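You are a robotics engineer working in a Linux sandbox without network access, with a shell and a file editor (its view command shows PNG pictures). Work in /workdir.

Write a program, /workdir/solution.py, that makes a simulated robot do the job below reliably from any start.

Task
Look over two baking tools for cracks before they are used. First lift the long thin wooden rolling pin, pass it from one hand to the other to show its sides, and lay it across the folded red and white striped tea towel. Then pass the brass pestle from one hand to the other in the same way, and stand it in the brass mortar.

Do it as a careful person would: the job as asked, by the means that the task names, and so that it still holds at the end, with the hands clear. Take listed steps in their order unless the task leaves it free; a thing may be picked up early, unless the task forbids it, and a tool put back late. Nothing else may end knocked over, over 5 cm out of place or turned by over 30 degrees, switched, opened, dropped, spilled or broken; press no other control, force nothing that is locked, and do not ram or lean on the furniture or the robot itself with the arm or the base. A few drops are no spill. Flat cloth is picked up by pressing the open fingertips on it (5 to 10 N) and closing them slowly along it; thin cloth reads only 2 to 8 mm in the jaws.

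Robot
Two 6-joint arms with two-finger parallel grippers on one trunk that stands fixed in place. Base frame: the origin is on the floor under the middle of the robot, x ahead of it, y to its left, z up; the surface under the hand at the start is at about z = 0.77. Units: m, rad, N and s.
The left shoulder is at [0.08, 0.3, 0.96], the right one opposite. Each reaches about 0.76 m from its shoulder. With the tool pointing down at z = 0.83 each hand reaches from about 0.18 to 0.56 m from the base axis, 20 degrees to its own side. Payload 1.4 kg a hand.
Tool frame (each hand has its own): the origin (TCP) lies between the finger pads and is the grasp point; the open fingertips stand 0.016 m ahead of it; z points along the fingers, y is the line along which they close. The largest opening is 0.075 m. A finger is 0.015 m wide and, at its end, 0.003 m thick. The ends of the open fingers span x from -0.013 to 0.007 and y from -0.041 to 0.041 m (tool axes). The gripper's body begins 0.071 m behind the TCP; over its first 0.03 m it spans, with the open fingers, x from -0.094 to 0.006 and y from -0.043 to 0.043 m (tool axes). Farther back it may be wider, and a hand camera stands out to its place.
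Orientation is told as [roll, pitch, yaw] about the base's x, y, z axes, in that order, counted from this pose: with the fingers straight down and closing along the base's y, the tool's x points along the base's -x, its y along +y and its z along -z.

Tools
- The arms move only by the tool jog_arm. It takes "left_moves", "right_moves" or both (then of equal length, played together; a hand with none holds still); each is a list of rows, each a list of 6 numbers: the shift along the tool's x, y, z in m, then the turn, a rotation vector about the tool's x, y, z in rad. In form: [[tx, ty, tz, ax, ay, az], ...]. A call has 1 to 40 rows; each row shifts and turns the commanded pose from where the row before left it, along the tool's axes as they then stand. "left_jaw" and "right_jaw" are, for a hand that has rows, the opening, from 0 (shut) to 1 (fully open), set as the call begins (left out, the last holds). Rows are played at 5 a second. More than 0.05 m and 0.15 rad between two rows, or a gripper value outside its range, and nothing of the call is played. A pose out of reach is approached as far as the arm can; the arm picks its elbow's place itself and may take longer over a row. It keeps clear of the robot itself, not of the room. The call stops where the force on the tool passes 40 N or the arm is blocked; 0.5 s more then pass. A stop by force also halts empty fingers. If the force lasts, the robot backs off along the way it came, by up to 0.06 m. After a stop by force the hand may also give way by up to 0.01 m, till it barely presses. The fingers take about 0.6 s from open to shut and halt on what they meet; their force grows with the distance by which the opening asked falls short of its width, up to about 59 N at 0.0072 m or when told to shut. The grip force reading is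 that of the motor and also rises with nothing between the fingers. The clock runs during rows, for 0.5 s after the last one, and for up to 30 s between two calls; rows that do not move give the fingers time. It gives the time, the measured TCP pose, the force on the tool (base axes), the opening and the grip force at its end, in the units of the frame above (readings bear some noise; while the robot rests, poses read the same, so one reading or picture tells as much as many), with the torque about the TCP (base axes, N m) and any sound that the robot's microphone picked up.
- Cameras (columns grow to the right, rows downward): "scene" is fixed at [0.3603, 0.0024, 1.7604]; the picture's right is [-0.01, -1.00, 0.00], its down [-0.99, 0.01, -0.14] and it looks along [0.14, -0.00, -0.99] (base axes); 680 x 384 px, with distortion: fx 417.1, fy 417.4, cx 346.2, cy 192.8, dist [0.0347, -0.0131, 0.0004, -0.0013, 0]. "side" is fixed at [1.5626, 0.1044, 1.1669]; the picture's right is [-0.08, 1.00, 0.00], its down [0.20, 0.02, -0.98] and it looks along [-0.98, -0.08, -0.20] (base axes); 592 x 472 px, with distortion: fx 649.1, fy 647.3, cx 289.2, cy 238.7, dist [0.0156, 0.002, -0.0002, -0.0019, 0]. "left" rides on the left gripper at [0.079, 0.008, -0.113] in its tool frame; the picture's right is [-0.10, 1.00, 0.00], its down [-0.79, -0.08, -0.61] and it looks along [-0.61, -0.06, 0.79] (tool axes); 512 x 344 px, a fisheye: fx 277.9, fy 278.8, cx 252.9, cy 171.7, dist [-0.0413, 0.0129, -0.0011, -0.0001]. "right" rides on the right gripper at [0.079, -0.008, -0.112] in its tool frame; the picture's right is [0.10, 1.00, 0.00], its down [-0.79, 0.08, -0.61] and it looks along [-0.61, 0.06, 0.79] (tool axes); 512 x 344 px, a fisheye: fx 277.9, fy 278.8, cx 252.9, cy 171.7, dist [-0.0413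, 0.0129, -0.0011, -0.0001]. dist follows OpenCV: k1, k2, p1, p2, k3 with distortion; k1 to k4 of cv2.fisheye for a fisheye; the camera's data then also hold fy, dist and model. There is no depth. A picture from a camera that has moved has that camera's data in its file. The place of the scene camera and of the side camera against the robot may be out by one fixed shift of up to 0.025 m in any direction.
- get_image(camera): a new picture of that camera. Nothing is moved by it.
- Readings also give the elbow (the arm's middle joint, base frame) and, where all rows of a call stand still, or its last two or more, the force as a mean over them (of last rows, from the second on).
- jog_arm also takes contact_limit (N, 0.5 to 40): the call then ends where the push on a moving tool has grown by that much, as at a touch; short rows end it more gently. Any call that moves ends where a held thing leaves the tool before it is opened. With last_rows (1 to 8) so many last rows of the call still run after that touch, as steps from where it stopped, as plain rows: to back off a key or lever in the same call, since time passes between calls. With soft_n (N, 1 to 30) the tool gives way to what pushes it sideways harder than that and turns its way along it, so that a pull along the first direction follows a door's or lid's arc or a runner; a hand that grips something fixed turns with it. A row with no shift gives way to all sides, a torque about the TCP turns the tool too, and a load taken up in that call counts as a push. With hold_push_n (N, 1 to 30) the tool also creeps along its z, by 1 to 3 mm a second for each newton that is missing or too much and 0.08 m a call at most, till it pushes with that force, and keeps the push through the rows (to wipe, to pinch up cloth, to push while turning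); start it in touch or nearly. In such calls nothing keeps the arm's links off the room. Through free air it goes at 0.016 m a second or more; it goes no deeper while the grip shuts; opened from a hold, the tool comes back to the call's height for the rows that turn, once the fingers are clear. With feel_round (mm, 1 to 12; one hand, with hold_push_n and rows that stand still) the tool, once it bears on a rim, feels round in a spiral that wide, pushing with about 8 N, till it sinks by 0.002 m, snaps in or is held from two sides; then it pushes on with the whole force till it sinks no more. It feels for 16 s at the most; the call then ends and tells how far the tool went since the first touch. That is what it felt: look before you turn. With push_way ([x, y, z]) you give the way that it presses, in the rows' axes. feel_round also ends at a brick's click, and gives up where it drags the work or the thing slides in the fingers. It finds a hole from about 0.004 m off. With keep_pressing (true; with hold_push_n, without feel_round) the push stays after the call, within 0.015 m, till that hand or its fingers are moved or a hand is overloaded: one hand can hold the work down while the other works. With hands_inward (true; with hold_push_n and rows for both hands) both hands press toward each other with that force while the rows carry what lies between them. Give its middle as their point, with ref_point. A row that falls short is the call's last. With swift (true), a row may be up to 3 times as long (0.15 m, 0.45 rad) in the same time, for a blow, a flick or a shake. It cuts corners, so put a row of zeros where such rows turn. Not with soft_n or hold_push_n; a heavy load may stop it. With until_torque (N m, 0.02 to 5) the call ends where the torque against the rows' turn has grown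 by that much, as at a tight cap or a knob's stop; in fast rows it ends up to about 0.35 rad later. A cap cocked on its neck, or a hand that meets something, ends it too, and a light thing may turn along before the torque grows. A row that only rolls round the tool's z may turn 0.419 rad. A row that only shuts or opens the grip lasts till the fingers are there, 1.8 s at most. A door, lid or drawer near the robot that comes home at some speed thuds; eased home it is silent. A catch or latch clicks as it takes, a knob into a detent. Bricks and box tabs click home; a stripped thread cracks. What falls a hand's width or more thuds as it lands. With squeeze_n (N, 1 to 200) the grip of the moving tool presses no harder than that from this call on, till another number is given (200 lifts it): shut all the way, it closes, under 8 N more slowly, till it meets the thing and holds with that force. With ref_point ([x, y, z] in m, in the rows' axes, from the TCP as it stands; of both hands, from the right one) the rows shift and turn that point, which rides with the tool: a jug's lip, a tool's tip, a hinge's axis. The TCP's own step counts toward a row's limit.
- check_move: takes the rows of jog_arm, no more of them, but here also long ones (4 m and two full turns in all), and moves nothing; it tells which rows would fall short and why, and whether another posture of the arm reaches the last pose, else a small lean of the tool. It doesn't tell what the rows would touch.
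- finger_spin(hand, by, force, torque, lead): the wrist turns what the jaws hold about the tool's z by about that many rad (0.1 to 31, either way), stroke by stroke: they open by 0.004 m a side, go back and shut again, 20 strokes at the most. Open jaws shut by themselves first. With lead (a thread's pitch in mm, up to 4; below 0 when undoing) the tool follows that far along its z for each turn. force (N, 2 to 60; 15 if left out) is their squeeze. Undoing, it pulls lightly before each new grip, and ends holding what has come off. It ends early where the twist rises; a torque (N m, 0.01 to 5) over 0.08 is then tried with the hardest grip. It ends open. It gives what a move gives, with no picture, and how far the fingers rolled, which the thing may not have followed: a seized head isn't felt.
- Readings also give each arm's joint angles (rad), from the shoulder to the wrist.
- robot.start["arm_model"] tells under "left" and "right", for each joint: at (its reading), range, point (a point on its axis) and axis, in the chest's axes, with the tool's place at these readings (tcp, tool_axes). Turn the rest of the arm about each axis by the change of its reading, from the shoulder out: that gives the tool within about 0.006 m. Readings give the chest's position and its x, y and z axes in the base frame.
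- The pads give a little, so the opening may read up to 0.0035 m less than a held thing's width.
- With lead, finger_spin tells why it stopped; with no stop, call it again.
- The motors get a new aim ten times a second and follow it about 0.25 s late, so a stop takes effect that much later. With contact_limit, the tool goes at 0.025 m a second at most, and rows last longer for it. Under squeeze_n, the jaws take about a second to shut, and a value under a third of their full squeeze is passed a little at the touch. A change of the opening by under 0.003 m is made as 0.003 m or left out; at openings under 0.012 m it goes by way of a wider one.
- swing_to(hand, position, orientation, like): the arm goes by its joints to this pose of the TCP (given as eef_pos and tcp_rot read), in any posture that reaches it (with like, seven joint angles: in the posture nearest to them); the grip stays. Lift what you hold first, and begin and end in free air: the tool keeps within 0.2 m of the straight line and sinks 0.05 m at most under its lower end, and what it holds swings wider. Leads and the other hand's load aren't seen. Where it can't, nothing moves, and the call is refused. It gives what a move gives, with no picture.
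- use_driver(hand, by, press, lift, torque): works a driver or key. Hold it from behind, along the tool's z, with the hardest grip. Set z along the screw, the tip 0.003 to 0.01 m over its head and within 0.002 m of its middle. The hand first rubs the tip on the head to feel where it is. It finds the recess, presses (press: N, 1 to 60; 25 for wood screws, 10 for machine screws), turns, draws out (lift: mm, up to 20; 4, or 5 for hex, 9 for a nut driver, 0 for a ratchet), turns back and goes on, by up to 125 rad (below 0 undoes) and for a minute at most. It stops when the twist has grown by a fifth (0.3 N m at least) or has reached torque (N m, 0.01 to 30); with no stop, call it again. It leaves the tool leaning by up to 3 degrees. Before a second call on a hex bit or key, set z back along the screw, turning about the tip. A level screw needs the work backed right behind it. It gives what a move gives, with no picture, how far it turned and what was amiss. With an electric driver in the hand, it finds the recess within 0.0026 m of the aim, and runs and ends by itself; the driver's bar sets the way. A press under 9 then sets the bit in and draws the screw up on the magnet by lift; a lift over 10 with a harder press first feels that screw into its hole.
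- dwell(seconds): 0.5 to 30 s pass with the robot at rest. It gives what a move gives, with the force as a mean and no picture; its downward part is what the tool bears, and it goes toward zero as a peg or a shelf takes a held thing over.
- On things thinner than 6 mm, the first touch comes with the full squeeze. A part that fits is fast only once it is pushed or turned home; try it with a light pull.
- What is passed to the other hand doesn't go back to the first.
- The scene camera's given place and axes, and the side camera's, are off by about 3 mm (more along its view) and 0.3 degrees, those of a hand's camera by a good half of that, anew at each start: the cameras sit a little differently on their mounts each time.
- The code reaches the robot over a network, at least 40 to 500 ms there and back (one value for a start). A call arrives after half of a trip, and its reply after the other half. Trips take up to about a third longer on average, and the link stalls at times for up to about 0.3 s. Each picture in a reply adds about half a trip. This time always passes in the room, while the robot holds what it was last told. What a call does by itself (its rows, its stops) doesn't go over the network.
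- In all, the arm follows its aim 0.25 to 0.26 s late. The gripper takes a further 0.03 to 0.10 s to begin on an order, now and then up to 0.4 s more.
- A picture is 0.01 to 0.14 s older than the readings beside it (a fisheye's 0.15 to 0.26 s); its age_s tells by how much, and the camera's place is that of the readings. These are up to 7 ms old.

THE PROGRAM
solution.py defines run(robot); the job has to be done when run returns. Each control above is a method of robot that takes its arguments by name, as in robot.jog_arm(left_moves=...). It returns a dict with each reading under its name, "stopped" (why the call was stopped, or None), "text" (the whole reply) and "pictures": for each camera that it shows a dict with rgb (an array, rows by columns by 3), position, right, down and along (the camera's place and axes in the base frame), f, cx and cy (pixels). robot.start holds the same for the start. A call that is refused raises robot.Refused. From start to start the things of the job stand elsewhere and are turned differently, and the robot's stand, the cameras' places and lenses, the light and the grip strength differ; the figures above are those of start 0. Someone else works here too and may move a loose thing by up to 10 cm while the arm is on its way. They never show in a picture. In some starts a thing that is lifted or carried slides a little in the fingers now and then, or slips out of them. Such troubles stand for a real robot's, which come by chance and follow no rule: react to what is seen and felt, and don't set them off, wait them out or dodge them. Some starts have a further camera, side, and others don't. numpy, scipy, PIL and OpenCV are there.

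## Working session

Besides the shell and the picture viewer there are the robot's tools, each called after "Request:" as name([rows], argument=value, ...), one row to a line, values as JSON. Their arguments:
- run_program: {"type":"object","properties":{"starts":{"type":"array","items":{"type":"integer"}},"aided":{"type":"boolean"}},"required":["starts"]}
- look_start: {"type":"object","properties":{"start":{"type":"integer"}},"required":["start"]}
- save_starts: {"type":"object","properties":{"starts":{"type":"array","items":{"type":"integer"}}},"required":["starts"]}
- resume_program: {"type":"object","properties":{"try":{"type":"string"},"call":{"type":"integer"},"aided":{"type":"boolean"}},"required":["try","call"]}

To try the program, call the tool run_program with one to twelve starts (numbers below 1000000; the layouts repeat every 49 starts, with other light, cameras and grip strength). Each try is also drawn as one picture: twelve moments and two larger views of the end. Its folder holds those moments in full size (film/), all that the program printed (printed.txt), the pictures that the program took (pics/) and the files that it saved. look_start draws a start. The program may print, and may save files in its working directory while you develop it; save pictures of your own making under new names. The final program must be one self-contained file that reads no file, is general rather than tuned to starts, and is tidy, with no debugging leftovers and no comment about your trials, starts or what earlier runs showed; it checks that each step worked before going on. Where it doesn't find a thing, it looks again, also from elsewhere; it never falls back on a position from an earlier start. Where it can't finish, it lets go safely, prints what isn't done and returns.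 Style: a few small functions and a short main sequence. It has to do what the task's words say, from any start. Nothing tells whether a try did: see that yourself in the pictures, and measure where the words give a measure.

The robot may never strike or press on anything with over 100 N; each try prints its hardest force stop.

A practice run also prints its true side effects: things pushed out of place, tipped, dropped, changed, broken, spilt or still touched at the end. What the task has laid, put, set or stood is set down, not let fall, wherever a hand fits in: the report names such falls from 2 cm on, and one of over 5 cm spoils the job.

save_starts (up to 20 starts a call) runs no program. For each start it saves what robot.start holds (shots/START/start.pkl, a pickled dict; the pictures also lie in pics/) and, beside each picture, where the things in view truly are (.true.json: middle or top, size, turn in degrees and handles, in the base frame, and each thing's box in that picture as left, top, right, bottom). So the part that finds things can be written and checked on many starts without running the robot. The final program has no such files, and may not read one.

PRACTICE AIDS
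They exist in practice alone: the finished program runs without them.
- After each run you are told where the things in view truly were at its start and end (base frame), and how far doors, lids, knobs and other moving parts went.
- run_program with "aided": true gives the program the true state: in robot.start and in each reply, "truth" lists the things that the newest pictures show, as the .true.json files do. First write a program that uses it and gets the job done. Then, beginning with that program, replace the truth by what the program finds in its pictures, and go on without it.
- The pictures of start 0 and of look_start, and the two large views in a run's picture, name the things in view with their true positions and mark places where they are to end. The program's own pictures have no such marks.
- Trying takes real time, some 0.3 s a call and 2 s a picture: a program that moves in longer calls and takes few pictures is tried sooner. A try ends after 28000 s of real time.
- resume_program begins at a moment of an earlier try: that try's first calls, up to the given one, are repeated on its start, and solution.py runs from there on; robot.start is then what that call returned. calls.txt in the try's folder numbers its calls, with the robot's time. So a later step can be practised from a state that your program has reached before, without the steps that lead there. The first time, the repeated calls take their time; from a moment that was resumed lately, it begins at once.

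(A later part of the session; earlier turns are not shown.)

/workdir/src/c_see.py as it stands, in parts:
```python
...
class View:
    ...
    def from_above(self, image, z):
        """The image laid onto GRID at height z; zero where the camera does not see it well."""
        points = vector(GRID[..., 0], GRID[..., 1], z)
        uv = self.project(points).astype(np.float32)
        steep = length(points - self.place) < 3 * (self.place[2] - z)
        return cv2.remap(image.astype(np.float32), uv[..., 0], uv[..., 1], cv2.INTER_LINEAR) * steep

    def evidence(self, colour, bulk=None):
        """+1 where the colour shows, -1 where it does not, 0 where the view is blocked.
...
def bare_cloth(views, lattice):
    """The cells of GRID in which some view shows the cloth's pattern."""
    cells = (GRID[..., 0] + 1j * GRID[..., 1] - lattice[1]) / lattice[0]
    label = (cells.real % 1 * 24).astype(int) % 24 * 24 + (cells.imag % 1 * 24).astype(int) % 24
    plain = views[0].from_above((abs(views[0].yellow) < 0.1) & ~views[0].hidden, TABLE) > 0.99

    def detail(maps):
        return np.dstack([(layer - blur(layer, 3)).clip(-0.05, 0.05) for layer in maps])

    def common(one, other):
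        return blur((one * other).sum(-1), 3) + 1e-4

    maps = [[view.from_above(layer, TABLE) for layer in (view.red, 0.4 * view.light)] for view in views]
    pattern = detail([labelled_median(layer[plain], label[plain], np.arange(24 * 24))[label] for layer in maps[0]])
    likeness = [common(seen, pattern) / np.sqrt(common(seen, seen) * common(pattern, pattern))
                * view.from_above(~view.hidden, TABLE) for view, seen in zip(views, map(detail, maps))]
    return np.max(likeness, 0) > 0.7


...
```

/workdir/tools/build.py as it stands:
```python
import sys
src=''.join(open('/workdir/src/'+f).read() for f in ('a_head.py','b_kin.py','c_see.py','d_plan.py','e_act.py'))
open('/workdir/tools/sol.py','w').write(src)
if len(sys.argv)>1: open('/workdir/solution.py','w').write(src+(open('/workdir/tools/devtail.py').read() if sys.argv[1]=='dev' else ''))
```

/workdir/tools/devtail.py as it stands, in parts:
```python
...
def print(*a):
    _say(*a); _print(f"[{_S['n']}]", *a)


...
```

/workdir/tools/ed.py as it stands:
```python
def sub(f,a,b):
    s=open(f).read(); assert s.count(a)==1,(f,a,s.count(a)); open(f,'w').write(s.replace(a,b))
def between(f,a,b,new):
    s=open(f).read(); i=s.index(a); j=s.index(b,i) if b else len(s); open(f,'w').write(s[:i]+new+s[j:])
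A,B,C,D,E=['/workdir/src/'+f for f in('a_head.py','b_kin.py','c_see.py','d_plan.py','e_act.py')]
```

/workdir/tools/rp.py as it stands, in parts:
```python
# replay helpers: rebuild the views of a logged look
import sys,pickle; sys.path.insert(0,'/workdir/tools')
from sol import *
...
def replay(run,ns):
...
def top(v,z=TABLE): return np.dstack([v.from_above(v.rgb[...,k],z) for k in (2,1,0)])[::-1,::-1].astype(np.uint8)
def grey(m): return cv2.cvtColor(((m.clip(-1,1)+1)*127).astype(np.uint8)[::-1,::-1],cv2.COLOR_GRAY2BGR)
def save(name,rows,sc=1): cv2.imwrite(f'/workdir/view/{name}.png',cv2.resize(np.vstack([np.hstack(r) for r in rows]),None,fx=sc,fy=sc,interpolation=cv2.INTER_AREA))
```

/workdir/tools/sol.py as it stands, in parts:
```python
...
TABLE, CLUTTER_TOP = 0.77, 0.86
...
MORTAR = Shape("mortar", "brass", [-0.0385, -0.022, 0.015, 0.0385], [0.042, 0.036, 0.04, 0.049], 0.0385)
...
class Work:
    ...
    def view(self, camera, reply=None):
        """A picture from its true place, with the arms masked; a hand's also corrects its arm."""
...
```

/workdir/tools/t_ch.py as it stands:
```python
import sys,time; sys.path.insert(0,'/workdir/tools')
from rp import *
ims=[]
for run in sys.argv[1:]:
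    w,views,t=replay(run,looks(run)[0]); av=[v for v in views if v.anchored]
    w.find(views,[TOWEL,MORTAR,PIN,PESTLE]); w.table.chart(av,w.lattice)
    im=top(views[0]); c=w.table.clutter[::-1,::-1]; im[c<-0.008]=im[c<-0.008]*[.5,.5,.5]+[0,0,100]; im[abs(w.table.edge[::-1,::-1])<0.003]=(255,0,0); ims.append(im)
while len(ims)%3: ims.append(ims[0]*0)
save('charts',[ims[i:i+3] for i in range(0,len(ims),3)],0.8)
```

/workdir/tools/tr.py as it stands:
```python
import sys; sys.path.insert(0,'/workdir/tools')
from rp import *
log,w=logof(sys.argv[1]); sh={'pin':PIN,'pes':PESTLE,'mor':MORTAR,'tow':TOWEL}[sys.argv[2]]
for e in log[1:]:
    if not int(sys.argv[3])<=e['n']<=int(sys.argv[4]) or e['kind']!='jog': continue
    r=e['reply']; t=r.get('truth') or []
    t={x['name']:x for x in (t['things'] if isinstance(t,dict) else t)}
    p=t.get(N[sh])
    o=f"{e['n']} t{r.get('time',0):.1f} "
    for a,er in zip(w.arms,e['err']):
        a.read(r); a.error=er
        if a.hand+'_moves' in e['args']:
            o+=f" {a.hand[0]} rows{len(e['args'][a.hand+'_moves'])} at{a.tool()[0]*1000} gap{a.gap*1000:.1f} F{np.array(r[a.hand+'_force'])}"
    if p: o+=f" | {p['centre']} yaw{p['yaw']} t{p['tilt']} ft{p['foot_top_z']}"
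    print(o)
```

View /workdir/view/charts.png

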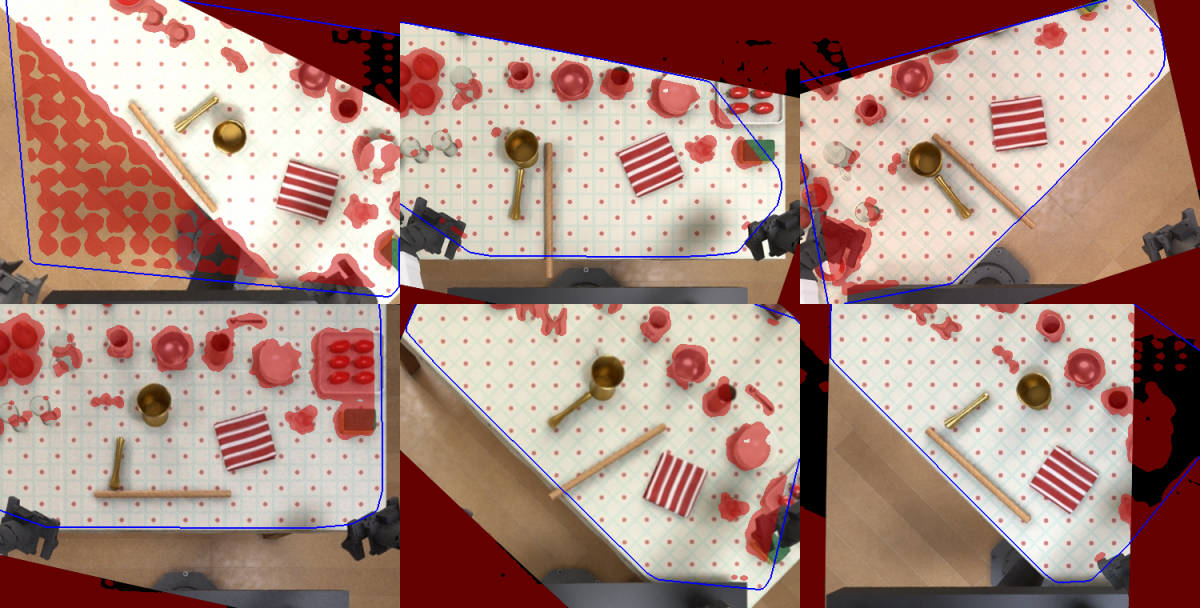

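```bash
cd /workdir && export OMP_NUM_THREADS=1 && PYTHONPATH=tools python - <<'E'
from ed import *
sub(C,'''    plain = views[0].from_above((abs(views[0].yellow) < 0.1) & ~views[0].hidden, TABLE) > 0.99
''','''    plain = [view.from_above((abs(view.yellow) < 0.12) & ~view.hidden, TABLE) > 0.9 for view in views]
''')
sub(C,'labelled_median(layer[plain], label[plain], np','labelled_median(layer[plain[0]], label[plain[0]], np')
sub(C,'''    likeness = [common(seen, pattern) / np.sqrt(common(seen, seen) * common(pattern, pattern))
                * view.from_above(~view.hidden, TABLE) for view, seen in zip(views, map(detail, maps))]
    return np.max(likeness, 0) > 0.7
''','''    alike = [common(seen, pattern) > 0.7 * np.sqrt(common(seen, seen) * common(pattern, pattern)) for seen in map(detail, maps)]
    return np.logical_and(alike, plain).any(0)
''')
E
python tools/build.py dev; python tools/t_ch.py 010_start34 010_start7 010_start4 010_start21 010_start6 010_start1 & python tools/t_plan.py 0 7 27 | cut -c1-250; wait
```

```text
 0 rol take 4/4 goal 15/14 l | st-3 ln17 w1 r63 sl0.41 | st112 ln17 w1 r69 sl0.26 | meet [ 0.5  -0.01  0.9 ] [ 0.54 -0.75  0.39] gap37 sl0.49,1.03 | put[-0.    0.    0.02][-0.67  0.74  0.  ] 6s
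 0 pes take 4/inf goal 2/2 l | st-25 ln41 w1 r30 sl0.26 | st35 ln-6 w1 r39 sl0.88 | meet [ 0.51 -0.05  0.9 ] [ 0.47 -0.88 -0.01] gap36 sl0.41,0.73 | put[-0.   -0.    0.06][0. 0. 1.] 3s
 7 rol take 4/4 goal 15/14 l | st-2 ln17 w1 r45 sl1.06 | st116 ln18 w-1 r65 sl1.05 | meet [ 0.4  -0.14  0.9 ] [-0.68 -0.7  -0.22] gap32 sl0.41,0.62 | put[-0.    0.    0.02][-0.9  -0.43 -0.  ] 4s
 7 pes take 3/20 goal 1/2 l | st-23 ln27 w1 r63 sl0.85 | st35 ln-5 w1 r32 sl0.59 | meet [ 0.39 -0.06  0.9 ] [ 1.   -0.08  0.06] gap25 sl1.00,0.53 | put[-0.   -0.    0.06][0. 0. 1.] 4s
27 rol take 5/5 goal 16/15 l | st-8 ln24 w1 r36 sl0.27 | st116 ln19 w-1 r71 sl1.03 | meet [ 0.42 -0.2   0.9 ] [-0.61 -0.77 -0.17] gap30 sl0.54,0.60 | put[-0.   -0.    0.02][-1.    0.02 -0.  ] 5s
27 pes take 10/inf goal 2/2 l | st-39 ln48 w1 r17 sl0.19 | st35 ln-9 w1 r29 sl0.90 | meet [ 0.54 -0.11  0.9 ] [ 0.46 -0.89  0.01] gap52 sl0.49,0.76 | put[-0.   -0.    0.06][0. 0. 1.] 2s
```

View /workdir/view/charts.png

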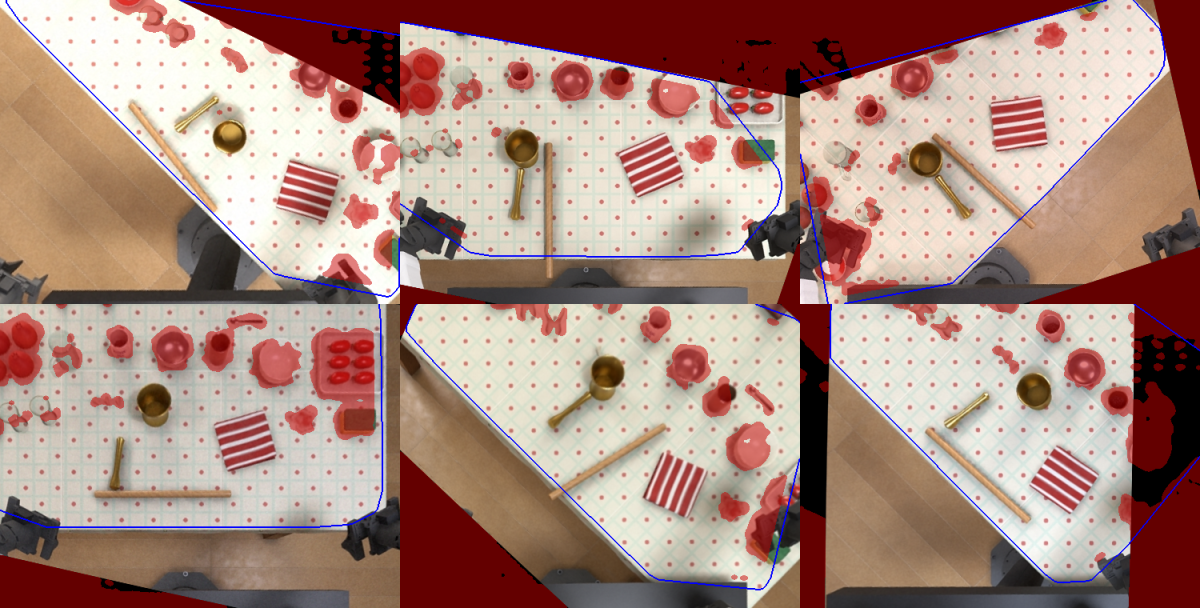

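Request:
run_program(starts=[34,21,7,4,6], aided=true)

```text
start 34: the program ran to its end; ended at 499 s after 207 calls; force stops 2, the hardest at 40 N; side effects: mortar was pushed out of place; picture: runs/011_start34/film.png
truly, at the start (base frame, m): thin rolling pin middle [0.566, 0.068, 0.781], turned -142.0 degrees; folded tea towel middle [0.459, -0.349, 0.778], turned -17.0 degrees; brass pestle middle [0.7, -0.007, 0.784], turned 45.0 degrees; brass mortar middle [0.639, -0.115, 0.808], turned 115.0 degrees; side stand middle [4.015, 1.498, 0.36], turned -45.0 degrees; paste bowl middle [0.566, -0.566, 0.795], turned 45.0 degrees; sponge middle [0.269, -0.622, 0.786]; bean pot middle [0.721, -0.467, 0.8], turned 45.0 degrees; red pepper middle [0.403, -0.677, 0.789], turned 50.0 degrees; red pepper middle [0.437, -0.711, 0.789], turned 47.0 degrees; red pepper middle [0.349, -0.731, 0.789], turned 44.0 degrees; small steel bowl middle [0.82, -0.368, 0.79], turned 45.0 degrees; enamel tray middle [0.41, -0.738, 0.78], turned 45.0 degrees
truly, at the end (base frame, m): thin rolling pin middle [0.445, -0.386, 0.797], turned 155.0 degrees; folded tea towel middle [0.441, -0.386, 0.778], turned -25.0 degrees; brass pestle middle [0.423, -0.116, 0.785], turned 6.0 degrees; brass mortar middle [0.557, -0.25, 0.808], turned 150.0 degrees; side stand middle [4.015, 1.498, 0.36], turned -45.0 degrees; sponge middle [0.269, -0.622, 0.786]; red pepper middle [0.403, -0.677, 0.789], turned 50.0 degrees; paste bowl middle [0.566, -0.566, 0.795], turned 45.0 degrees; red pepper middle [0.349, -0.731, 0.789], turned 44.0 degrees; red pepper middle [0.437, -0.711, 0.789], turned 47.0 degrees; enamel tray middle [0.41, -0.738, 0.78], turned 45.0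 degrees; red pepper middle [0.385, -0.764, 0.789], turned 44.0 degrees; red pepper middle [0.47, -0.746, 0.789], turned 47.0 degrees
[67] Trouble: the pestle slipped out of the left hand
[81] Trouble: stopped in row 10 (left hand): the force on the tool passed its limit at 40 N (the readings are from after the stop); the commanded pose is now the measured one
[117] Trouble: the mortar is no longer to be seen
[126] Trouble: the mortar is no longer to be seen
[135] Trouble: the mortar is no longer to be seen
[144] Trouble: the mortar is no longer to be seen
[153] Trouble: the mortar is no longer to be seen
[162] Trouble: the mortar is no longer to be seen
[171] Trouble: the mortar is no longer to be seen
[180] Trouble: the mortar is no longer to be seen
[189] Trouble: the mortar is no longer to be seen
[207] Not done: the pestle has not been passed over and put in its place.
calls 207 time 497.4 cpu 87

start 21: the program ran to its end; ended at 184 s after 84 calls; force stops 0; side effects: none; picture: runs/011_start21/film.png
truly, at the start (base frame, m): thin rolling pin middle [0.458, 0.1, 0.781], turned 90.0 degrees; folded tea towel middle [0.625, -0.157, 0.778], turned 16.0 degrees; brass pestle middle [0.551, 0.24, 0.784], turned 90.0 degrees; brass mortar middle [0.712, 0.124, 0.808], turned 32.0 degrees; tea glass middle [0.69, 0.45, 0.813], turned 90.0 degrees; sponge middle [0.68, -0.5, 0.786]; garlic clove middle [0.748, 0.311, 0.777], turned -150.0 degrees; tea glass middle [0.67, 0.54, 0.813], turned 90.0 degrees; garlic clove middle [0.748, 0.276, 0.777], turned -170.0 degrees; garlic clove middle [0.749, 0.242, 0.777], turned 170.0 degrees
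truly, at the end (base frame, m): thin rolling pin middle [0.608, -0.157, 0.797], turned 15.0 degrees; folded tea towel middle [0.625, -0.157, 0.778], turned 16.0 degrees; brass pestle middle [0.702, 0.12, 0.865], turned -49.0 degrees; brass mortar middle [0.712, 0.124, 0.808], turned 32.0 degrees; side stand middle [1.83, 3.648, 0.36], turned 0.0 degrees; tea glass middle [0.69, 0.45, 0.813], turned 90.0 degrees; tea glass middle [0.67, 0.54, 0.813], turned 90.0 degrees; sponge middle [0.68, -0.5, 0.786]
calls 84 time 182.6 cpu 42

start 7: the program ran to its end; ended at 221 s after 86 calls; force stops 0; side effects: none; picture: runs/011_start7/film.png
truly, at the start (base frame, m): thin rolling pin middle [0.399, 0.144, 0.781], turned 0.0 degrees; folded tea towel middle [0.543, -0.176, 0.778], turned 23.0 degrees; brass pestle middle [0.45, 0.24, 0.784], turned 90.0 degrees; brass mortar middle [0.577, 0.22, 0.808], turned 90.0 degrees; tea glass middle [0.59, 0.45, 0.813], turned 90.0 degrees; garlic clove middle [0.648, 0.311, 0.777], turned -150.0 degrees; garlic clove middle [0.648, 0.276, 0.777], turned -170.0 degrees; garlic clove middle [0.649, 0.242, 0.777], turned 170.0 degrees; sponge middle [0.58, -0.5, 0.786]; tea glass middle [0.57, 0.54, 0.813], turned 90.0 degrees; red pepper middle [0.714, -0.444, 0.789], turned 95.0 degrees; paste bowl middle [0.75, -0.25, 0.795], turned 90.0 degrees; juice jug middle [0.751, 0.401, 0.815], turned 150.0 degrees; red pepper middle [0.714, -0.52, 0.789], turned 89.0 degrees; red pepper middle [0.762, -0.444, 0.789], turned 92.0 degrees; tea saucer middle [0.57, 0.66, 0.778], turned 124.0 degrees
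truly, at the end (base frame, m): thin rolling pin middle [0.536, -0.175, 0.797], turned -152.0 degrees; folded tea towel middle [0.543, -0.176, 0.778], turned 23.0 degrees; brass pestle middle [0.573, 0.22, 0.865], turned -28.0 degrees; brass mortar middle [0.577, 0.22, 0.808], turned 90.0 degrees; side stand middle [1.73, 3.648, 0.36], turned 0.0 degrees; tea glass middle [0.59, 0.45, 0.813], turned 90.0 degrees; tea glass middle [0.57, 0.54, 0.813], turned 90.0 degrees; sponge middle [0.58, -0.5, 0.786]; garlic clove middle [0.648, 0.311, 0.777], turned -150.0 degrees; garlic clove middle [0.648, 0.276, 0.777], turned -170.0 degrees; tea saucer middle [0.57, 0.66, 0.778], turned 124.0 degrees; garlic clove middle [0.649, 0.242, 0.777], turned 170.0 degrees
calls 86 time 218.7 cpu 45

start 4: the program ran to its end; ended at 198 s after 88 calls; force stops 0; side effects: none; picture: runs/011_start4/film.png
truly, at the start (base frame, m): thin rolling pin middle [0.48, 0.039, 0.781], turned -133.0 degrees; folded tea towel middle [0.66, -0.07, 0.778], turned -173.0 degrees; brass pestle middle [0.432, 0.135, 0.784], turned 135.0 degrees; brass mortar middle [0.536, 0.21, 0.808], turned 135.0 degrees; side stand middle [-1.073, 3.449, 0.36], turned 45.0 degrees; tea glass middle [0.382, 0.382, 0.813], turned 135.0 degrees; garlic clove middle [0.521, 0.324, 0.777], turned -105.0 degrees; tea glass middle [0.304, 0.431, 0.813], turned 135.0 degrees; garlic clove middle [0.546, 0.3, 0.777], turned -125.0 degrees; garlic clove middle [0.571, 0.276, 0.777], turned -145.0 degrees; juice jug middle [0.53, 0.461, 0.815], turned -165.0 degrees; pomegranate half middle [0.438, 0.566, 0.792], turned 135.0 degrees; tea saucer middle [0.219, 0.516, 0.778], turned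 169.0 degrees; ground coffee pot middle [0.693, 0.382, 0.795], turned -45.0 degrees; pomegranate half middle [0.368, 0.615, 0.792], turned 135.0 degrees; pomegranate half middle [0.509, 0.622, 0.792], turned 135.0 degrees
truly, at the end (base frame, m): thin rolling pin middle [0.659, -0.066, 0.797], turned -176.0 degrees; folded tea towel middle [0.66, -0.07, 0.778], turned -173.0 degrees; brass pestle middle [0.532, 0.21, 0.865], turned 51.0 degrees; brass mortar middle [0.536, 0.21, 0.808], turned 135.0 degrees; side stand middle [-1.073, 3.449, 0.36], turned 45.0 degrees; tea glass middle [0.304, 0.431, 0.813], turned 135.0 degrees; tea glass middle [0.382, 0.382, 0.813], turned 135.0 degrees; tea saucer middle [0.219, 0.516, 0.778], turned 169.0 degrees; pomegranate half middle [0.438, 0.566, 0.792], turned 135.0 degrees; pomegranate half middle [0.368, 0.615, 0.792], turned 135.0 degrees; juice jug middle [0.53, 0.461, 0.815], turned -165.0 degrees; garlic clove middle [0.521, 0.324, 0.777], turned -105.0 degrees; coffee cup middle [0.118, 0.591, 0.796], turned -165.0 degrees; garlic clove middle [0.546, 0.3, 0.777], turned -125.0 degrees; walnut middle [0.247, 0.686, 0.785], turned -150.0 degrees; pomegranate half middle [0.435, 0.668, 0.792], turned 135.0 degrees
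calls 88 time 197.0 cpu 42

start 6: the program ran to its end; ended at 494 s after 214 calls; force stops 0; side effects: none; picture: runs/011_start6/film.png
truly, at the start (base frame, m): thin rolling pin middle [0.538, -0.052, 0.781], turned 122.0 degrees; folded tea towel middle [0.467, -0.264, 0.778], turned -114.0 degrees; brass pestle middle [0.7, 0.063, 0.784], turned 45.0 degrees; brass mortar middle [0.776, -0.041, 0.808], turned 45.0 degrees; side stand middle [4.015, 1.568, 0.36], turned -45.0 degrees; paste bowl middle [0.566, -0.495, 0.795], turned 45.0 degrees; sponge middle [0.269, -0.552, 0.786]; red pepper middle [0.403, -0.607, 0.789], turned 50.0 degrees; bean pot middle [0.721, -0.396, 0.8], turned 45.0 degrees; red pepper middle [0.437, -0.64, 0.789], turned 47.0 degrees; red pepper middle [0.349, -0.66, 0.789], turned 44.0 degrees; enamel tray middle [0.41, -0.668, 0.78], turned 45.0 degrees; red pepper middle [0.47, -0.675, 0.789], turned 47.0 degrees; red pepper middle [0.385, -0.693, 0.789], turned 44.0 degrees; tea spoon middle [0.735, -0.538, 0.772], turned 45.0 degrees; small steel bowl middle [0.82, -0.297, 0.79], turned 45.0 degrees
truly, at the end (base frame, m): thin rolling pin middle [0.469, -0.255, 0.797], turned 155.0 degrees; folded tea towel middle [0.467, -0.264, 0.778], turned -114.0 degrees; brass pestle middle [0.745, -0.049, 0.865], turned -50.0 degrees; brass mortar middle [0.771, -0.042, 0.808], turned 46.0 degrees; side stand middle [4.015, 1.568, 0.36], turned -45.0 degrees; sponge middle [0.269, -0.552, 0.786]; red pepper middle [0.403, -0.607, 0.789], turned 50.0 degrees; red pepper middle [0.349, -0.66, 0.789], turned 44.0 degrees; red pepper middle [0.437, -0.64, 0.789], turned 47.0 degrees; paste bowl middle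 [0.566, -0.495, 0.795], turned 45.0 degrees; enamel tray middle [0.41, -0.668, 0.78], turned 45.0 degrees; red pepper middle [0.385, -0.693, 0.789], turned 44.0 degrees; red pepper middle [0.47, -0.675, 0.789], turned 47.0 degrees; red pepper middle [0.419, -0.727, 0.789], turned 39.0 degrees
truly, parts that move: coffee mill crank turns from 0 (shut) to 360 (open) degrees: -0 at the start, -0 to -0 on the way, -0 at the end
[14] Trouble: the rolling pin slipped out of the left hand
[112] Trouble: the pestle is no longer to be seen
[124] Trouble: the pestle is no longer to be seen
[136] Trouble: the pestle is no longer to be seen
[148] Trouble: the pestle is no longer to be seen
[160] Trouble: the pestle is no longer to be seen
[172] Trouble: the pestle is no longer to be seen
[184] Trouble: the pestle is no longer to be seen
[196] Trouble: the pestle is no longer to be seen
[208] Trouble: the pestle is no longer to be seen
[214] Not done: the pestle has not been passed over and put in its place.
calls 214 time 492.9 cpu 159
```

```bash
cd /workdir && grep -v "plan_route\|register" runs/011_start34/dev.txt | sed -n 28,90p | cut -c1-210; python tools/tr.py 011_start34 pes 55 116
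```

```text
[ 33  81.2] plan_goal right 13.4 st111 ln20.4 w1 off[0.7 1.8 1.9]
[ 34  88.0] slide right miss[2.1 1.4 2.7][ 0.2 -0.5  0.1] F[-11.4   2.   -0.1]
[ 35  91.0] slide right miss[-0.5  1.4  0.7][ 0.3 -0.2  0.1] F[ 1.3 -0.2 -0.4]
[ 36  93.0] touch_down miss[ 0.1  2.3 -0.7] F[-0.8 -0.2  1.3] right gap21.0 st111 ln20.4 w1 off[0.7 1.8 1.9] rol[ 455 -360  797]h-18 s0.1 err[-1.8  0.5 -0.9] tilt69
[ 39  93.0] fit rol m0.87
[ 39  93.0] check_grip right gap21.0 st109 ln20.2 w1 off[0.6 1.5 1.7] rol[ 456 -362  797]h-18 s0.2 err[-1.3 -0.9 -0.8] tilt69
[ 39  93.0] find tea[ 455 -363  778]h70 s0.0 err[ 1.  -1.5  0.5] tilt0
[ 39  93.0] check_place 0.0 tea[ 455 -363  778]h70 s0.0 err[ 1.  -1.5  0.5] tilt0
[ 41 102.8] slide right miss[-0.  -1.5 -2.7][0.1 0.3 0.1] F[ 0.1 -0.6 -3.4]
[ 46 111.0] find mor[ 634 -127  807] err[-0.  -0.1 -0.8] tilt0 | tea[ 455 -363  778]h70 s0.0 err[ 1.  -1.5  0.5] tilt0 | rol[ 456 -363  797]h-18 s0.0 err[-1.3 -1.2  0.3] tilt63 | pes[695 -20 783]h-52 s0.1 err[ 
[ 46 111.0] plan_take left 12.0
[ 46 111.0] plan_goal right 1.6 st35 ln-7.6 w1 off[0. 0. 0.]
[ 46 111.0] plan_take right inf
[ 46 111.0] plan_goal left 1.7 st35 ln-5.2 w1 off[-0.  0. -0.]
[ 46 111.0] plan_take left 12.0
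[ 49 120.5] find pes[695 -21 783]h-52 s-0.1 err[-0.1 -1.8 -0.7] tilt91
[ 49 120.5] check_place 0.6 pes[695 -21 783]h-52 s-0.1 err[-0.1 -1.8 -0.7] tilt91
[ 49 120.5] plan_take left 11.1
[ 50 124.5] slide left miss[0.2 0.2 5.4][-0.2 -0.2 -0.1] F[-3.4  2.7 -0.2]
[ 54 132.7] slide left miss[ 2.3 -0.6  3.5][-0.2 -0.5  0. ] F[ 4.8 -1.7  2.9]
[ 55 134.8] clasp left gap24.5 st-38 ln49.2 w1 off[6.  0.  5.2] pes[697 -19 784]h-52 s-0.1 err[-1.3  0.6 -0.4] tilt91
[ 56 139.0] slide left miss[0.  0.4 0.5][-0.1 -0.2  0.4] F[ 6.8 -3.1 -3.1]
[ 56 139.0] plan_goal right 1.6 st35 ln-7.6 w1 off[0. 0. 0.]
[ 61 148.8] fit pes m0.97
[ 61 148.8] check_grip left gap17.1 st-41 ln63.8 w1 off[16.2  1.   7.9] pes[ 465 -187  864]h-58 s-19.3 err[ 0.  -4.8 -0.9] tilt110
[ 62 154.7] slide right miss[-1.7 -0.6 -1.8][-0.1  0.3  0.2] F[ 3.2 -0.4  1.6]
[ 66 163.2] slide right miss[17.8 -2.5 16.8][ 0.4 -4.4  0.1] F[ -8.6 -11.7  29.4]
[ 67 164.4] !!  None
[ 67 164.4] Trouble: the pestle slipped out of the left hand
[ 74 178.7] fit mor m0.07
[ 74 178.7] fit mor m0.65
[ 74 178.7] fit rol m0.37
[ 74 178.7] find mor[ 277 -625  808] err[-275.5 -362.9   -0.4] tilt0 | tea[ 440 -400  778]h65 s0.0 err[ 4.  -2.   0.5] tilt0 | rol[ 438 -399  797]h155 s-0.0 err[-1.9 -1.3  0. ] tilt63 | pes[ 455 -166  784]h-36 
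[ 74 178.7] plan_take left 3.9
[ 74 178.7] plan_goal right 1.6 st35 ln-12.6 w1 off[0. 0. 0.]
[ 74 178.7] plan_take right 3.9
[ 74 178.7] plan_goal left inf st35 ln-2.9 w1 off[0. 0. 0.]
[ 74 178.7] plan_take left 3.9
[ 77 192.4] find pes[ 454 -166  784]h-35 s0.1 err[-0.5 -2.1 -0.5] tilt91
[ 77 192.4] check_place 0.7 pes[ 454 -166  784]h-35 s0.1 err[-0.5 -2.1 -0.5] tilt91
[ 77 192.4] plan_take left 2.9
[ 80 201.8] slide left miss[ 0.8 -2.7 -0.3][-0.1 -0.  -0. ] F[ 4.9 -6.   0.1]
[ 81 204.6] !!  None
[ 81 204.6] Trouble: stopped in row 10 (left hand): the force on the tool passed its limit at 40 N (the readings are from after the stop); the commanded pose is now the measured one
[ 82 207.4] slide left miss[-1.   0.9 -6.6][ 0.5  0.3 -0.3] F[ 0.2 -1.1 -2.4]
[ 87 214.1] fit mor m0.65
[ 87 214.1] fit mor m0.65
[ 87 214.1] find mor[ 277 -625  808] err[-275.5 -362.9   -0.4] tilt0 | tea[ 440 -400  778]h65 s0.0 err[ 4.  -2.   0.5] tilt0 | rol[ 438 -399  797]h155 s0.0 err[-1.8 -1.4  0. ] tilt63 | pes[ 466 -169  784]h-29 s
[ 87 214.1] plan_take left 4.2
[ 87 214.1] plan_goal right 1.6 st35 ln-12.7 w1 off[0. 0. 0.]
[ 87 214.1] plan_take right 4.2
[ 87 214.1] plan_goal left inf st35 ln-2.9 w1 off[0. 0. 0.]
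[ 87 214.1] plan_take left 4.2
[ 90 224.3] find pes[ 469 -171  784]h-30 s0.1 err[ 2.3 -3.1 -0.2] tilt91
[ 90 224.3] check_place 3.9 pes[ 469 -171  784]h-30 s0.1 err[ 2.3 -3.1 -0.2] tilt91
[ 90 224.3] plan_take left 3.3
[ 91 228.5] slide left miss[-1.8 -0.2 -0.5][ 0.2  0.  -0. ] F[0.1 0.5 1.1]
[ 95 236.6] slide left miss[ 2.1 -2.7  2.1][-0.7 -0.5 -0.2] F[ 1.9 -3.2  1. ]
[ 96 238.8] clasp left gap17.8 st-23 ln37.0 w1 off[3.5 0.  4.7] pes[ 472 -167  784]h-29 s0.1 err[ 1.6 -3.  -0.3] tilt91
[ 97 243.1] slide left miss[-0.7 -1.3 -1.8][ 0.2  0.2 -0.4] F[ 4.6 -5.5 -3.3]
[ 97 243.1] plan_goal right 1.6 st35 ln-12.3 w1 off[0. 0. 0.]
[102 251.0] fit pes m0.95
[102 251.0] check_grip left gap17.8 st-18 ln38.1 w1 off[ 3.  -1.2  3.9] pes[560 -90 895]h-24 s18.3 err[-0.9 -0.7  0.1] tilt72
55 t134.8  l rows5 at[672.2   9.8 791.5] gap24.5 F[ 5.  -2.3  2.6] | [0.703, -0.008, 0.784] yaw45.0 t91 ft[0.764, 0.804]
56 t139.0  l rows16 at[640.6  50.3 889.4] gap17.1 F[ 6.8 -3.1 -3.1] | [0.668, 0.037, 0.862] yaw174.0 t105 ft[0.822, 0.902]
57 t144.3  l rows15 at[ 453.9 -154.2  895. ] gap17.1 F[ 5.8 -2.3 -4. ] | [0.471, -0.17, 0.865] yaw-161.0 t110 ft[0.816, 0.914]
58 t148.8  r rows18 at[ 469.6 -254.9  931. ] gap50.0 F[-3.1 -0.3  0.6] | [0.47, -0.17, 0.865] yaw-161.0 t110 ft[0.816, 0.914]
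62 t154.7  r rows9 at[ 458.6 -255.4  889.6] gap50.0 F[ 3.2 -0.4  1.6] | [0.47, -0.17, 0.865] yaw-161.0 t110 ft[0.816, 0.914]
63 t157.1  r rows8 at[ 491.6 -229.7  873.6] gap49.7 F[-7.8 -5.3 10.7] | [0.47, -0.167, 0.863] yaw-161.0 t111 ft[0.814, 0.913]
64 t159.2  r rows6 at[ 498.8 -221.5  874. ] gap49.3 F[-6.8 -9.4 17.8] | [0.477, -0.161, 0.863] yaw-158.0 t110 ft[0.815, 0.912]
65 t161.2  r rows6 at[ 498.  -220.6  872.5] gap49.3 F[-11.5 -10.8  25.4] | [0.477, -0.161, 0.864] yaw-158.0 t110 ft[0.815, 0.912]
66 t163.2  r rows6 at[ 500.2 -217.2  869. ] gap49.0 F[ -8.6 -11.7  29.4] | [0.479, -0.159, 0.863] yaw-155.0 t109 ft[0.815, 0.911]
67 t164.4  r rows5 at[ 497. -212.  859.] gap15.7 F[ 1.2 -1.1 -1.9] | [0.46, -0.152, 0.785] yaw54.0 t91 ft[0.761, 0.808]
68 t166.6  l rows5 at[ 461.7 -142.4  886.3] gap50.4 F[-1.3  1.6 -0.3] | [0.46, -0.152, 0.785] yaw54.0 t91 ft[0.761, 0.808]
69 t171.8  l rows22 at[ 253.8  393.  1011.7] gap74.9 F[2.6 0.7 2. ] | [0.46, -0.152, 0.785] yaw54.0 t91 ft[0.761, 0.808]
70 t173.8  r rows5 at[ 497.  -213.5  856.4] gap49.7 F[ 1.8 -1.1 -0.6] | [0.46, -0.152, 0.785] yaw54.0 t91 ft[0.761, 0.808]
71 t178.7  r rows20 at[ 287.1 -417.3  977.5] gap74.9 F[ 4.2 -0.1  2.1] | [0.46, -0.152, 0.785] yaw54.0 t91 ft[0.761, 0.808]
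75 t192.4  l rows23 at[ 424.4 -102.3  837.9] gap50.0 F[-3.6  5.8  0.5] | [0.46, -0.152, 0.785] yaw54.0 t91 ft[0.761, 0.808]
78 t197.6  l rows10 at[ 423.  -101.7  835. ] gap50.0 F[ 3.  -3.2 -0.7] | [0.46, -0.152, 0.785] yaw54.0 t91 ft[0.761, 0.808]
79 t200.0  l rows8 at[ 422.3 -144.5  871.4] gap50.0 F[ 0.6  1.4 -2. ] | [0.46, -0.152, 0.785] yaw54.0 t91 ft[0.761, 0.808]
80 t201.8  l rows5 at[ 417.9 -141.   876.2] gap50.0 F[ 4.9 -6.   0.1] | [0.46, -0.152, 0.785] yaw54.0 t91 ft[0.761, 0.808]
81 t204.6  l rows12 at[ 446.6 -106.9  792.4] gap50.0 F[ 0.8 -1.1  0. ] | [0.471, -0.157, 0.784] yaw62.0 t91 ft[0.76, 0.809]
82 t207.4  l rows8 at[ 440.1 -103.6  855.5] gap50.0 F[ 0.2 -1.1 -2.4] | [0.472, -0.156, 0.784] yaw62.0 t91 ft[0.76, 0.809]
83 t212.2  l rows20 at[291.6 385.1 968.8] gap74.9 F[2.8 0.5 2.4] | [0.472, -0.156, 0.784] yaw62.0 t91 ft[0.76, 0.809]
84 t214.1  r rows5 at[ 290.3 -414.9  976.9] gap74.9 F[ 1.   1.2 -0.2] | [0.472, -0.156, 0.784] yaw62.0 t91 ft[0.76, 0.809]
88 t224.3  l rows21 at[ 423.2 -145.4  875.3] gap50.0 F[-3.2  7.3 -0.8] | [0.472, -0.156, 0.784] yaw62.0 t91 ft[0.76, 0.809]
91 t228.5  l rows5 at[ 424.9 -144.   874.3] gap50.0 F[0.1 0.5 1.1] | [0.472, -0.156, 0.784] yaw62.0 t91 ft[0.76, 0.809]
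92 t231.1  l rows9 at[ 446.  -161.   790.5] gap50.0 F[-3.8  3.9  1. ] | [0.472, -0.156, 0.784] yaw62.0 t91 ft[0.76, 0.809]
93 t233.0  l rows5 at[ 450.1 -161.2  791.3] gap50.0 F[ 0.6 -0.9  1.5] | [0.472, -0.156, 0.784] yaw62.0 t91 ft[0.76, 0.809]
94 t234.8  l rows5 at[ 449.5 -161.4  791. ] gap50.0 F[ 2.5 -4.5  3.1] | [0.472, -0.156, 0.784] yaw62.0 t91 ft[0.76, 0.809]
95 t236.6  l rows5 at[ 449.  -161.1  790.3] gap50.0 F[ 1.9 -3.2  1. ] | [0.472, -0.156, 0.784] yaw62.0 t91 ft[0.76, 0.809]
96 t238.8  l rows5 at[ 451.7 -155.8  789.6] gap17.8 F[-1.4  1.2  1.3] | [0.475, -0.152, 0.784] yaw62.0 t91 ft[0.76, 0.809]
97 t243.1  l rows15 at[ 422.3 -130.4  890.6] gap17.8 F[ 4.6 -5.5 -3.3] | [0.444, -0.127, 0.883] yaw62.0 t92 ft[0.858, 0.908]
98 t246.9  l rows9 at[545.4 -79.7 894. ] gap17.8 F[ 4.1 -3.9 -4.6] | [0.566, -0.077, 0.895] yaw43.0 t72 ft[0.849, 0.941]
99 t251.0  r rows16 at[ 580.1 -165.9  933.4] gap49.7 F[-7.1  0.1  0.2] | [0.566, -0.077, 0.895] yaw43.0 t72 ft[0.849, 0.941]
103 t255.9  r rows6 at[ 575.5 -156.8  919.6] gap49.7 F[ 7.1 -1.1 -0.2] | [0.566, -0.077, 0.895] yaw43.0 t72 ft[0.849, 0.941]
104 t257.7  r rows5 at[ 573.7 -156.5  925.6] gap49.7 F[ 2.5 -0.9 -1.7] | [0.566, -0.077, 0.895] yaw43.0 t72 ft[0.849, 0.941]
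105 t260.1  r rows8 at[ 593.9 -102.   904.8] gap49.7 F[-8.4 -1.3  0.9] | [0.566, -0.077, 0.895] yaw43.0 t72 ft[0.849, 0.942]
106 t261.9  r rows5 at[ 595.1 -101.8  905.1] gap49.7 F[ 4.  -1.8  0.3] | [0.566, -0.076, 0.895] yaw43.0 t72 ft[0.849, 0.942]
107 t263.8  r rows5 at[ 588.9 -101.5  896.7] gap49.7 F[-1.7 -0.2 -1.2] | [0.566, -0.076, 0.895] yaw43.0 t72 ft[0.849, 0.942]
108 t265.6  r rows5 at[ 590.2 -102.1  901.6] gap49.7 F[ 2.9  0.5 -1.5] | [0.566, -0.076, 0.896] yaw43.0 t72 ft[0.849, 0.942]
109 t267.6  r rows5 at[ 588.6 -101.1  904.7] gap19.2 F[ 4.2  0.9 -0.8] | [0.565, -0.077, 0.895] yaw44.0 t73 ft[0.849, 0.94]
110 t269.6  l rows5 at[550.  -86.2 915.4] gap50.0 F[ 0.8  0.3 -0.9] | [0.568, -0.079, 0.889] yaw41.0 t71 ft[0.841, 0.937]
111 t272.9  l rows10 at[515.7 -60.5 977.1] gap50.0 F[ 3.9 -2.5 -0.1] | [0.568, -0.079, 0.889] yaw41.0 t71 ft[0.841, 0.937]
112 t277.6  l rows19 at[290.6 383.4 967.1] gap74.9 F[2.1 0.3 0.3] | [0.568, -0.079, 0.888] yaw40.0 t70 ft[0.84, 0.937]
113 t285.8  r rows30 at[ 268.5 -622.9  997.6] gap19.2 F[ 0.4 -3.  -2.2] | [0.275, -0.606, 0.961] yaw-34.0 t1 ft[0.88, 1.043]
114 t291.9  l rows26 at[ 236.5 -284.8 1011.2] gap74.9 F[-2.9  7.1 -1.3] | [0.275, -0.606, 0.961] yaw-34.0 t1 ft[0.88, 1.043]
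```

View /workdir/runs/011_start34/film.png

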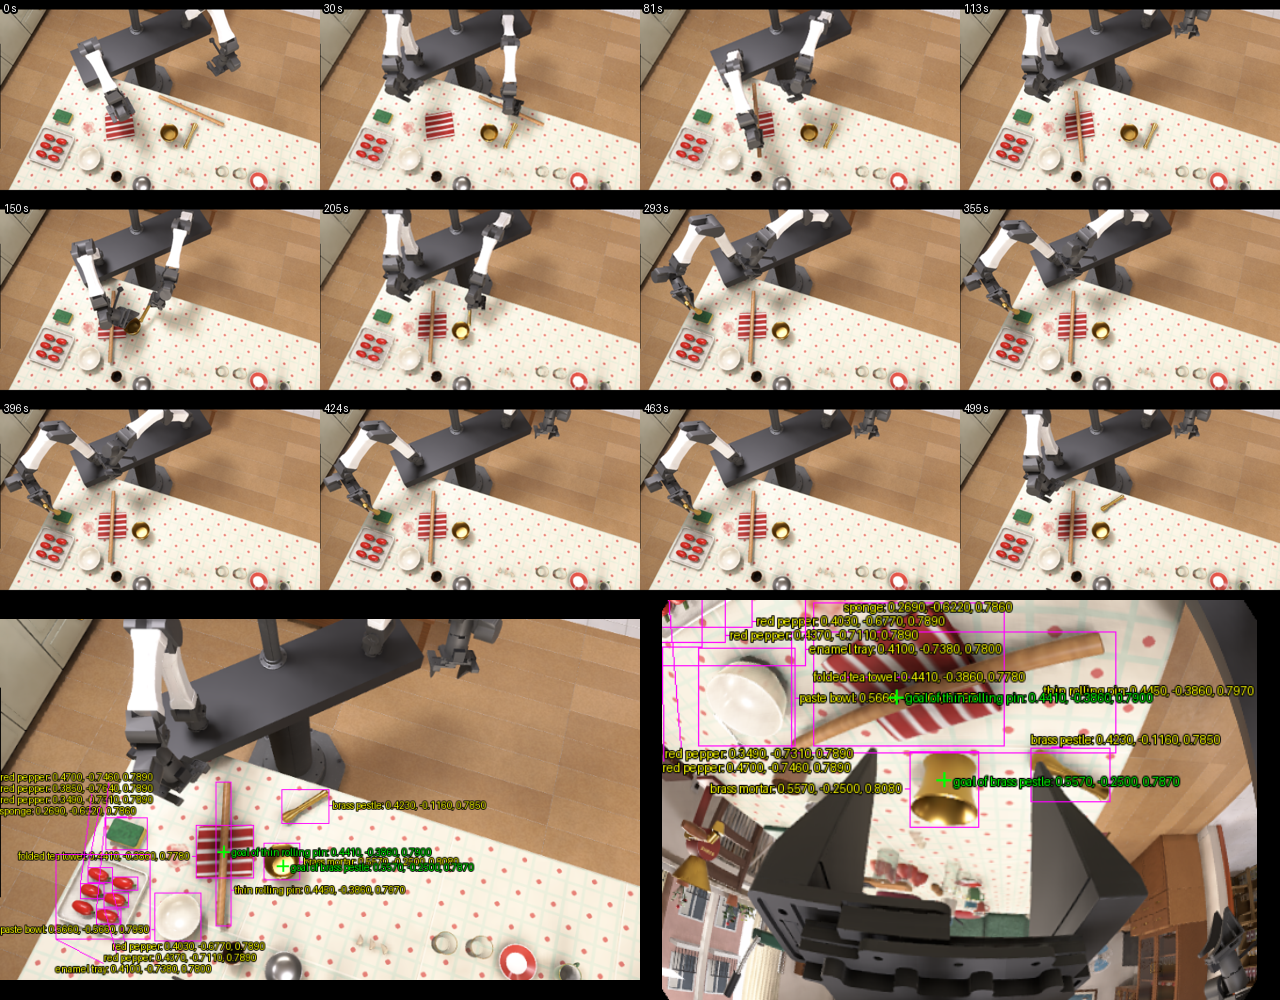

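```bash
cd /workdir && export OMP_NUM_THREADS=1; grep -v "plan_route\|register" runs/011_start6/dev.txt | sed -n '6,16p;56,100p' | cut -c1-210; cat > /tmp/b.py <<'E'
import sys; sys.path.insert(0,'/workdir/tools')
from rp import *
w,views,t=replay('011_start34',[72,73,74])
z=TABLE+MORTAR.height
save('a',[[top(v,z) for v in views],[grey(v.from_above(v.evidence('brass'),z)) for v in views]],0.8)
print([v.anchored for v in views])
E
python /tmp/b.py
```

```text
[  6   8.4] plan_goal left 15.1 st118 ln24.6 w-1 off[-0.  0.  0.]
[  6   8.4] plan_take left 4.1
[  9  19.9] find rol[548 -42 781]h122 s0.2 err[-0.2  2.  -0.5] tilt0
[  9  19.9] check_place 0.9 rol[548 -42 781]h122 s0.2 err[-0.2  2.  -0.5] tilt0
[  9  19.9] plan_take left 3.3
[ 10  22.8] slide left miss[ 1.5 -0.7  6.2][-0.5 -0.6  0.3] F[ 2.6 -2.5  1.9]
[ 12  26.8] slide left miss[ 1.5 -0.3  0.3][-0.1 -0.2 -0. ] F[-7.   5.   0.1]
[ 13  28.6] clasp left gap21.1 st7 ln23.3 w-1 off[ 2.8 -0.   6.5] rol[549 -41 781]h122 s0.2 err[-2.3  0.5 -0.5] tilt0
[ 14  32.0] !!  None
[ 14  32.0] Trouble: the rolling pin slipped out of the left hand
[ 20  40.0] find mor[787 -33 807] err[ 0.4 -0.3 -0.9] tilt0 | tea[ 483 -248  778]h65 s0.0 err[5.2 8.3 0.5] tilt0 | rol[535 -24 781]h121 s0.1 err[0.3 0.9 0. ] tilt27 | pes[713  67 783]h-52 s0.0 err[ 2.8 -4.6 -0.
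[ 65 138.3] find pes[713  66 785]h-52 s-0.0 err[ 2.9 -5.2  0.6] tilt91
[ 65 138.3] check_place 1.7 pes[713  66 785]h-52 s-0.0 err[ 2.9 -5.2  0.6] tilt91
[ 65 138.3] plan_take left 4.4
[ 66 142.7] slide left miss[1.9 1.5 1.6][-0.1 -0.1  0.2] F[-1.6  0.8  1.3]
[ 68 146.7] slide left miss[ 1.2 -0.   1.3][ 0.  -0.2  0.2] F[-11.3   3.    1. ]
[ 69 148.5] clasp left gap17.7 st-29 ln45.0 w1 off[3.8 0.  3.8] pes[714  67 785]h-52 s-0.0 err[ 3.8 -4.5  0.7] tilt91
[ 70 152.4] slide left miss[ 0.1  0.6 -4.3][0.1 0.5 0.5] F[ 9.  -2.3 -3.3]
[ 70 152.4] plan_goal right 12.7 st37 ln5.1 w1 off[0. 0. 0.]
[ 75 161.1] fit pes m0.94
[ 75 161.1] check_grip left gap17.7 st-31 ln46.3 w1 off[5.8 3.1 5.4] pes[ 537 -106  890]h-52 s-5.0 err[ 4.9 -3.4 -2.2] tilt94
[ 76 165.0] slide right miss[ 2.7 -3.6 -0.3][-0.3 -0.1 -0.3] F[-2.4 -0.2  0.6]
[ 78 168.8] slide right miss[ 1.4  0.1 -1.4][-0.   0.2  0. ] F[-4.6 -1.7  0. ]
[ 79 170.8] clasp right gap19.4 st39 ln5.2 w1 off[-0.2 -0.  -1.9] pes[ 538 -106  892]h-52 s-4.9 err[ 6.9 -2.9 -1. ] tilt94
[ 81 175.5] slide left miss[3.4 1.  6.4][-0.4 -0.6  0.3] F[-7.2  1.9 -2.2]
[ 82 179.9] plan_goal right 8.3 st39 ln5.2 w1 off[-0.2 -0.  -1.9]
[ 87 189.9] fit pes m0.92
[ 87 189.9] check_grip right gap19.0 st47 ln-1.6 w1 off[  0.3  -1.7 -11.2] pes[770 -47 965]h-160 s81.9 err[ 5.3 -3.9 -4.9] tilt10
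[ 87 189.9] find mor[789 -36 805] err[ 3.1 -3.2 -2.6] tilt0
[ 87 189.9] check_place 3.8 mor[789 -36 805] err[ 3.1 -3.2 -2.6] tilt0
[ 87 189.9] plan_goal right 19.9 st47 ln-1.6 w1 off[  0.3  -1.7 -11.2]
[ 89 195.9] slide right miss[ 1.5 -1.4  1.6][-0.1  0.3  0.2] F[ 2.   1.3 -4.1]
[ 93 204.0] slide right miss[-0.1 -0.8  3.7][ 0.3 -1.1 -0.1] F[-7.4 -2.7 -0.3]
[ 94 207.2] touch_down miss[  1.5  -2.  -11.8] F[ 0.8 -0.2 -0.5] right gap19.0 st47 ln-1.6 w1 off[  0.3  -1.7 -11.2] pes[775 -44 856]h-161 s84.2 err[19.7 -3.  -9.2] tilt9
[ 97 207.2] fit pes m0.90
[ 97 207.2] check_grip right gap19.0 st53 ln-0.3 w1 off[  0.1  -1.7 -14.5] pes[771 -45 850]h-162 s85.5 err[ 15.9  -4.5 -14.8] tilt9
[ 97 207.2] find mor[785 -39 805] err[ 3.4 -4.9 -2.8] tilt0
[ 97 207.2] check_place 5.5 mor[785 -39 805] err[ 3.4 -4.9 -2.8] tilt0
[101 216.7] slide right miss[  3.   -1.5 -10.5][-0.4  1.1 -0.1] F[-4.5 -2.3  0.3]
[106 225.3] find mor[784 -36 806] err[ 2.6 -2.3 -1.8] tilt0 | tea[ 483 -248  778]h65 s0.0 err[5.2 8.3 0.5] tilt0 | rol[ 487 -250  797]h-25 s0.0 err[ 7.4 -3.  -0.1] tilt99 | pes[ 284 -608  784]h-64 s-0.0 err[-47
[106 225.3] plan_take right 4.3
[106 225.3] plan_goal right 4.6 st35 ln2.5 w1 off[-0.  0.  0.]
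[106 225.3] plan_take right 4.3
[109 234.5] find pes[ 326 -535  783]h47 s0.1 err[-429.3 -494.1  -81.7] tilt9
[109 234.5] check_place 84.5 pes[ 326 -535  783]h47 s0.1 err[-429.3 -494.1  -81.7] tilt9
[109 234.5] plan_take right 47.9
[112 245.6] find NO pestle
[112 245.6] Trouble: the pestle is no longer to be seen
[114 255.6] slide right miss[ 2.5 -2.1 -1.2][-0.1  0.1 -0.2] F[ 0.4  0.7 -2.1]
[118 257.8] find mor[784 -36 807] err[ 2.2 -2.3 -1.3] tilt0 | tea[ 483 -248  778]h65 s0.0 err[5.2 8.3 0.5] tilt0 | rol[ 486 -250  797]h-25 s0.0 err[ 7.1 -2.9 -0.2] tilt99 | pes[ 282 -609  784]h-65 s-0.0 err[-47
[118 257.8] plan_take right 4.3
[118 257.8] plan_goal right 4.2 st36 ln2.6 w1 off[0. 0. 0.]
[118 257.8] plan_take right 4.3
[121 267.3] find pes[ 326 -535  783]h48 s0.1 err[-429.4 -494.2  -81.7] tilt9
[121 267.3] check_place 85.6 pes[ 326 -535  783]h48 s0.1 err[-429.4 -494.2  -81.7] tilt9
[121 267.3] plan_take right 47.5
[True, True, False]
```

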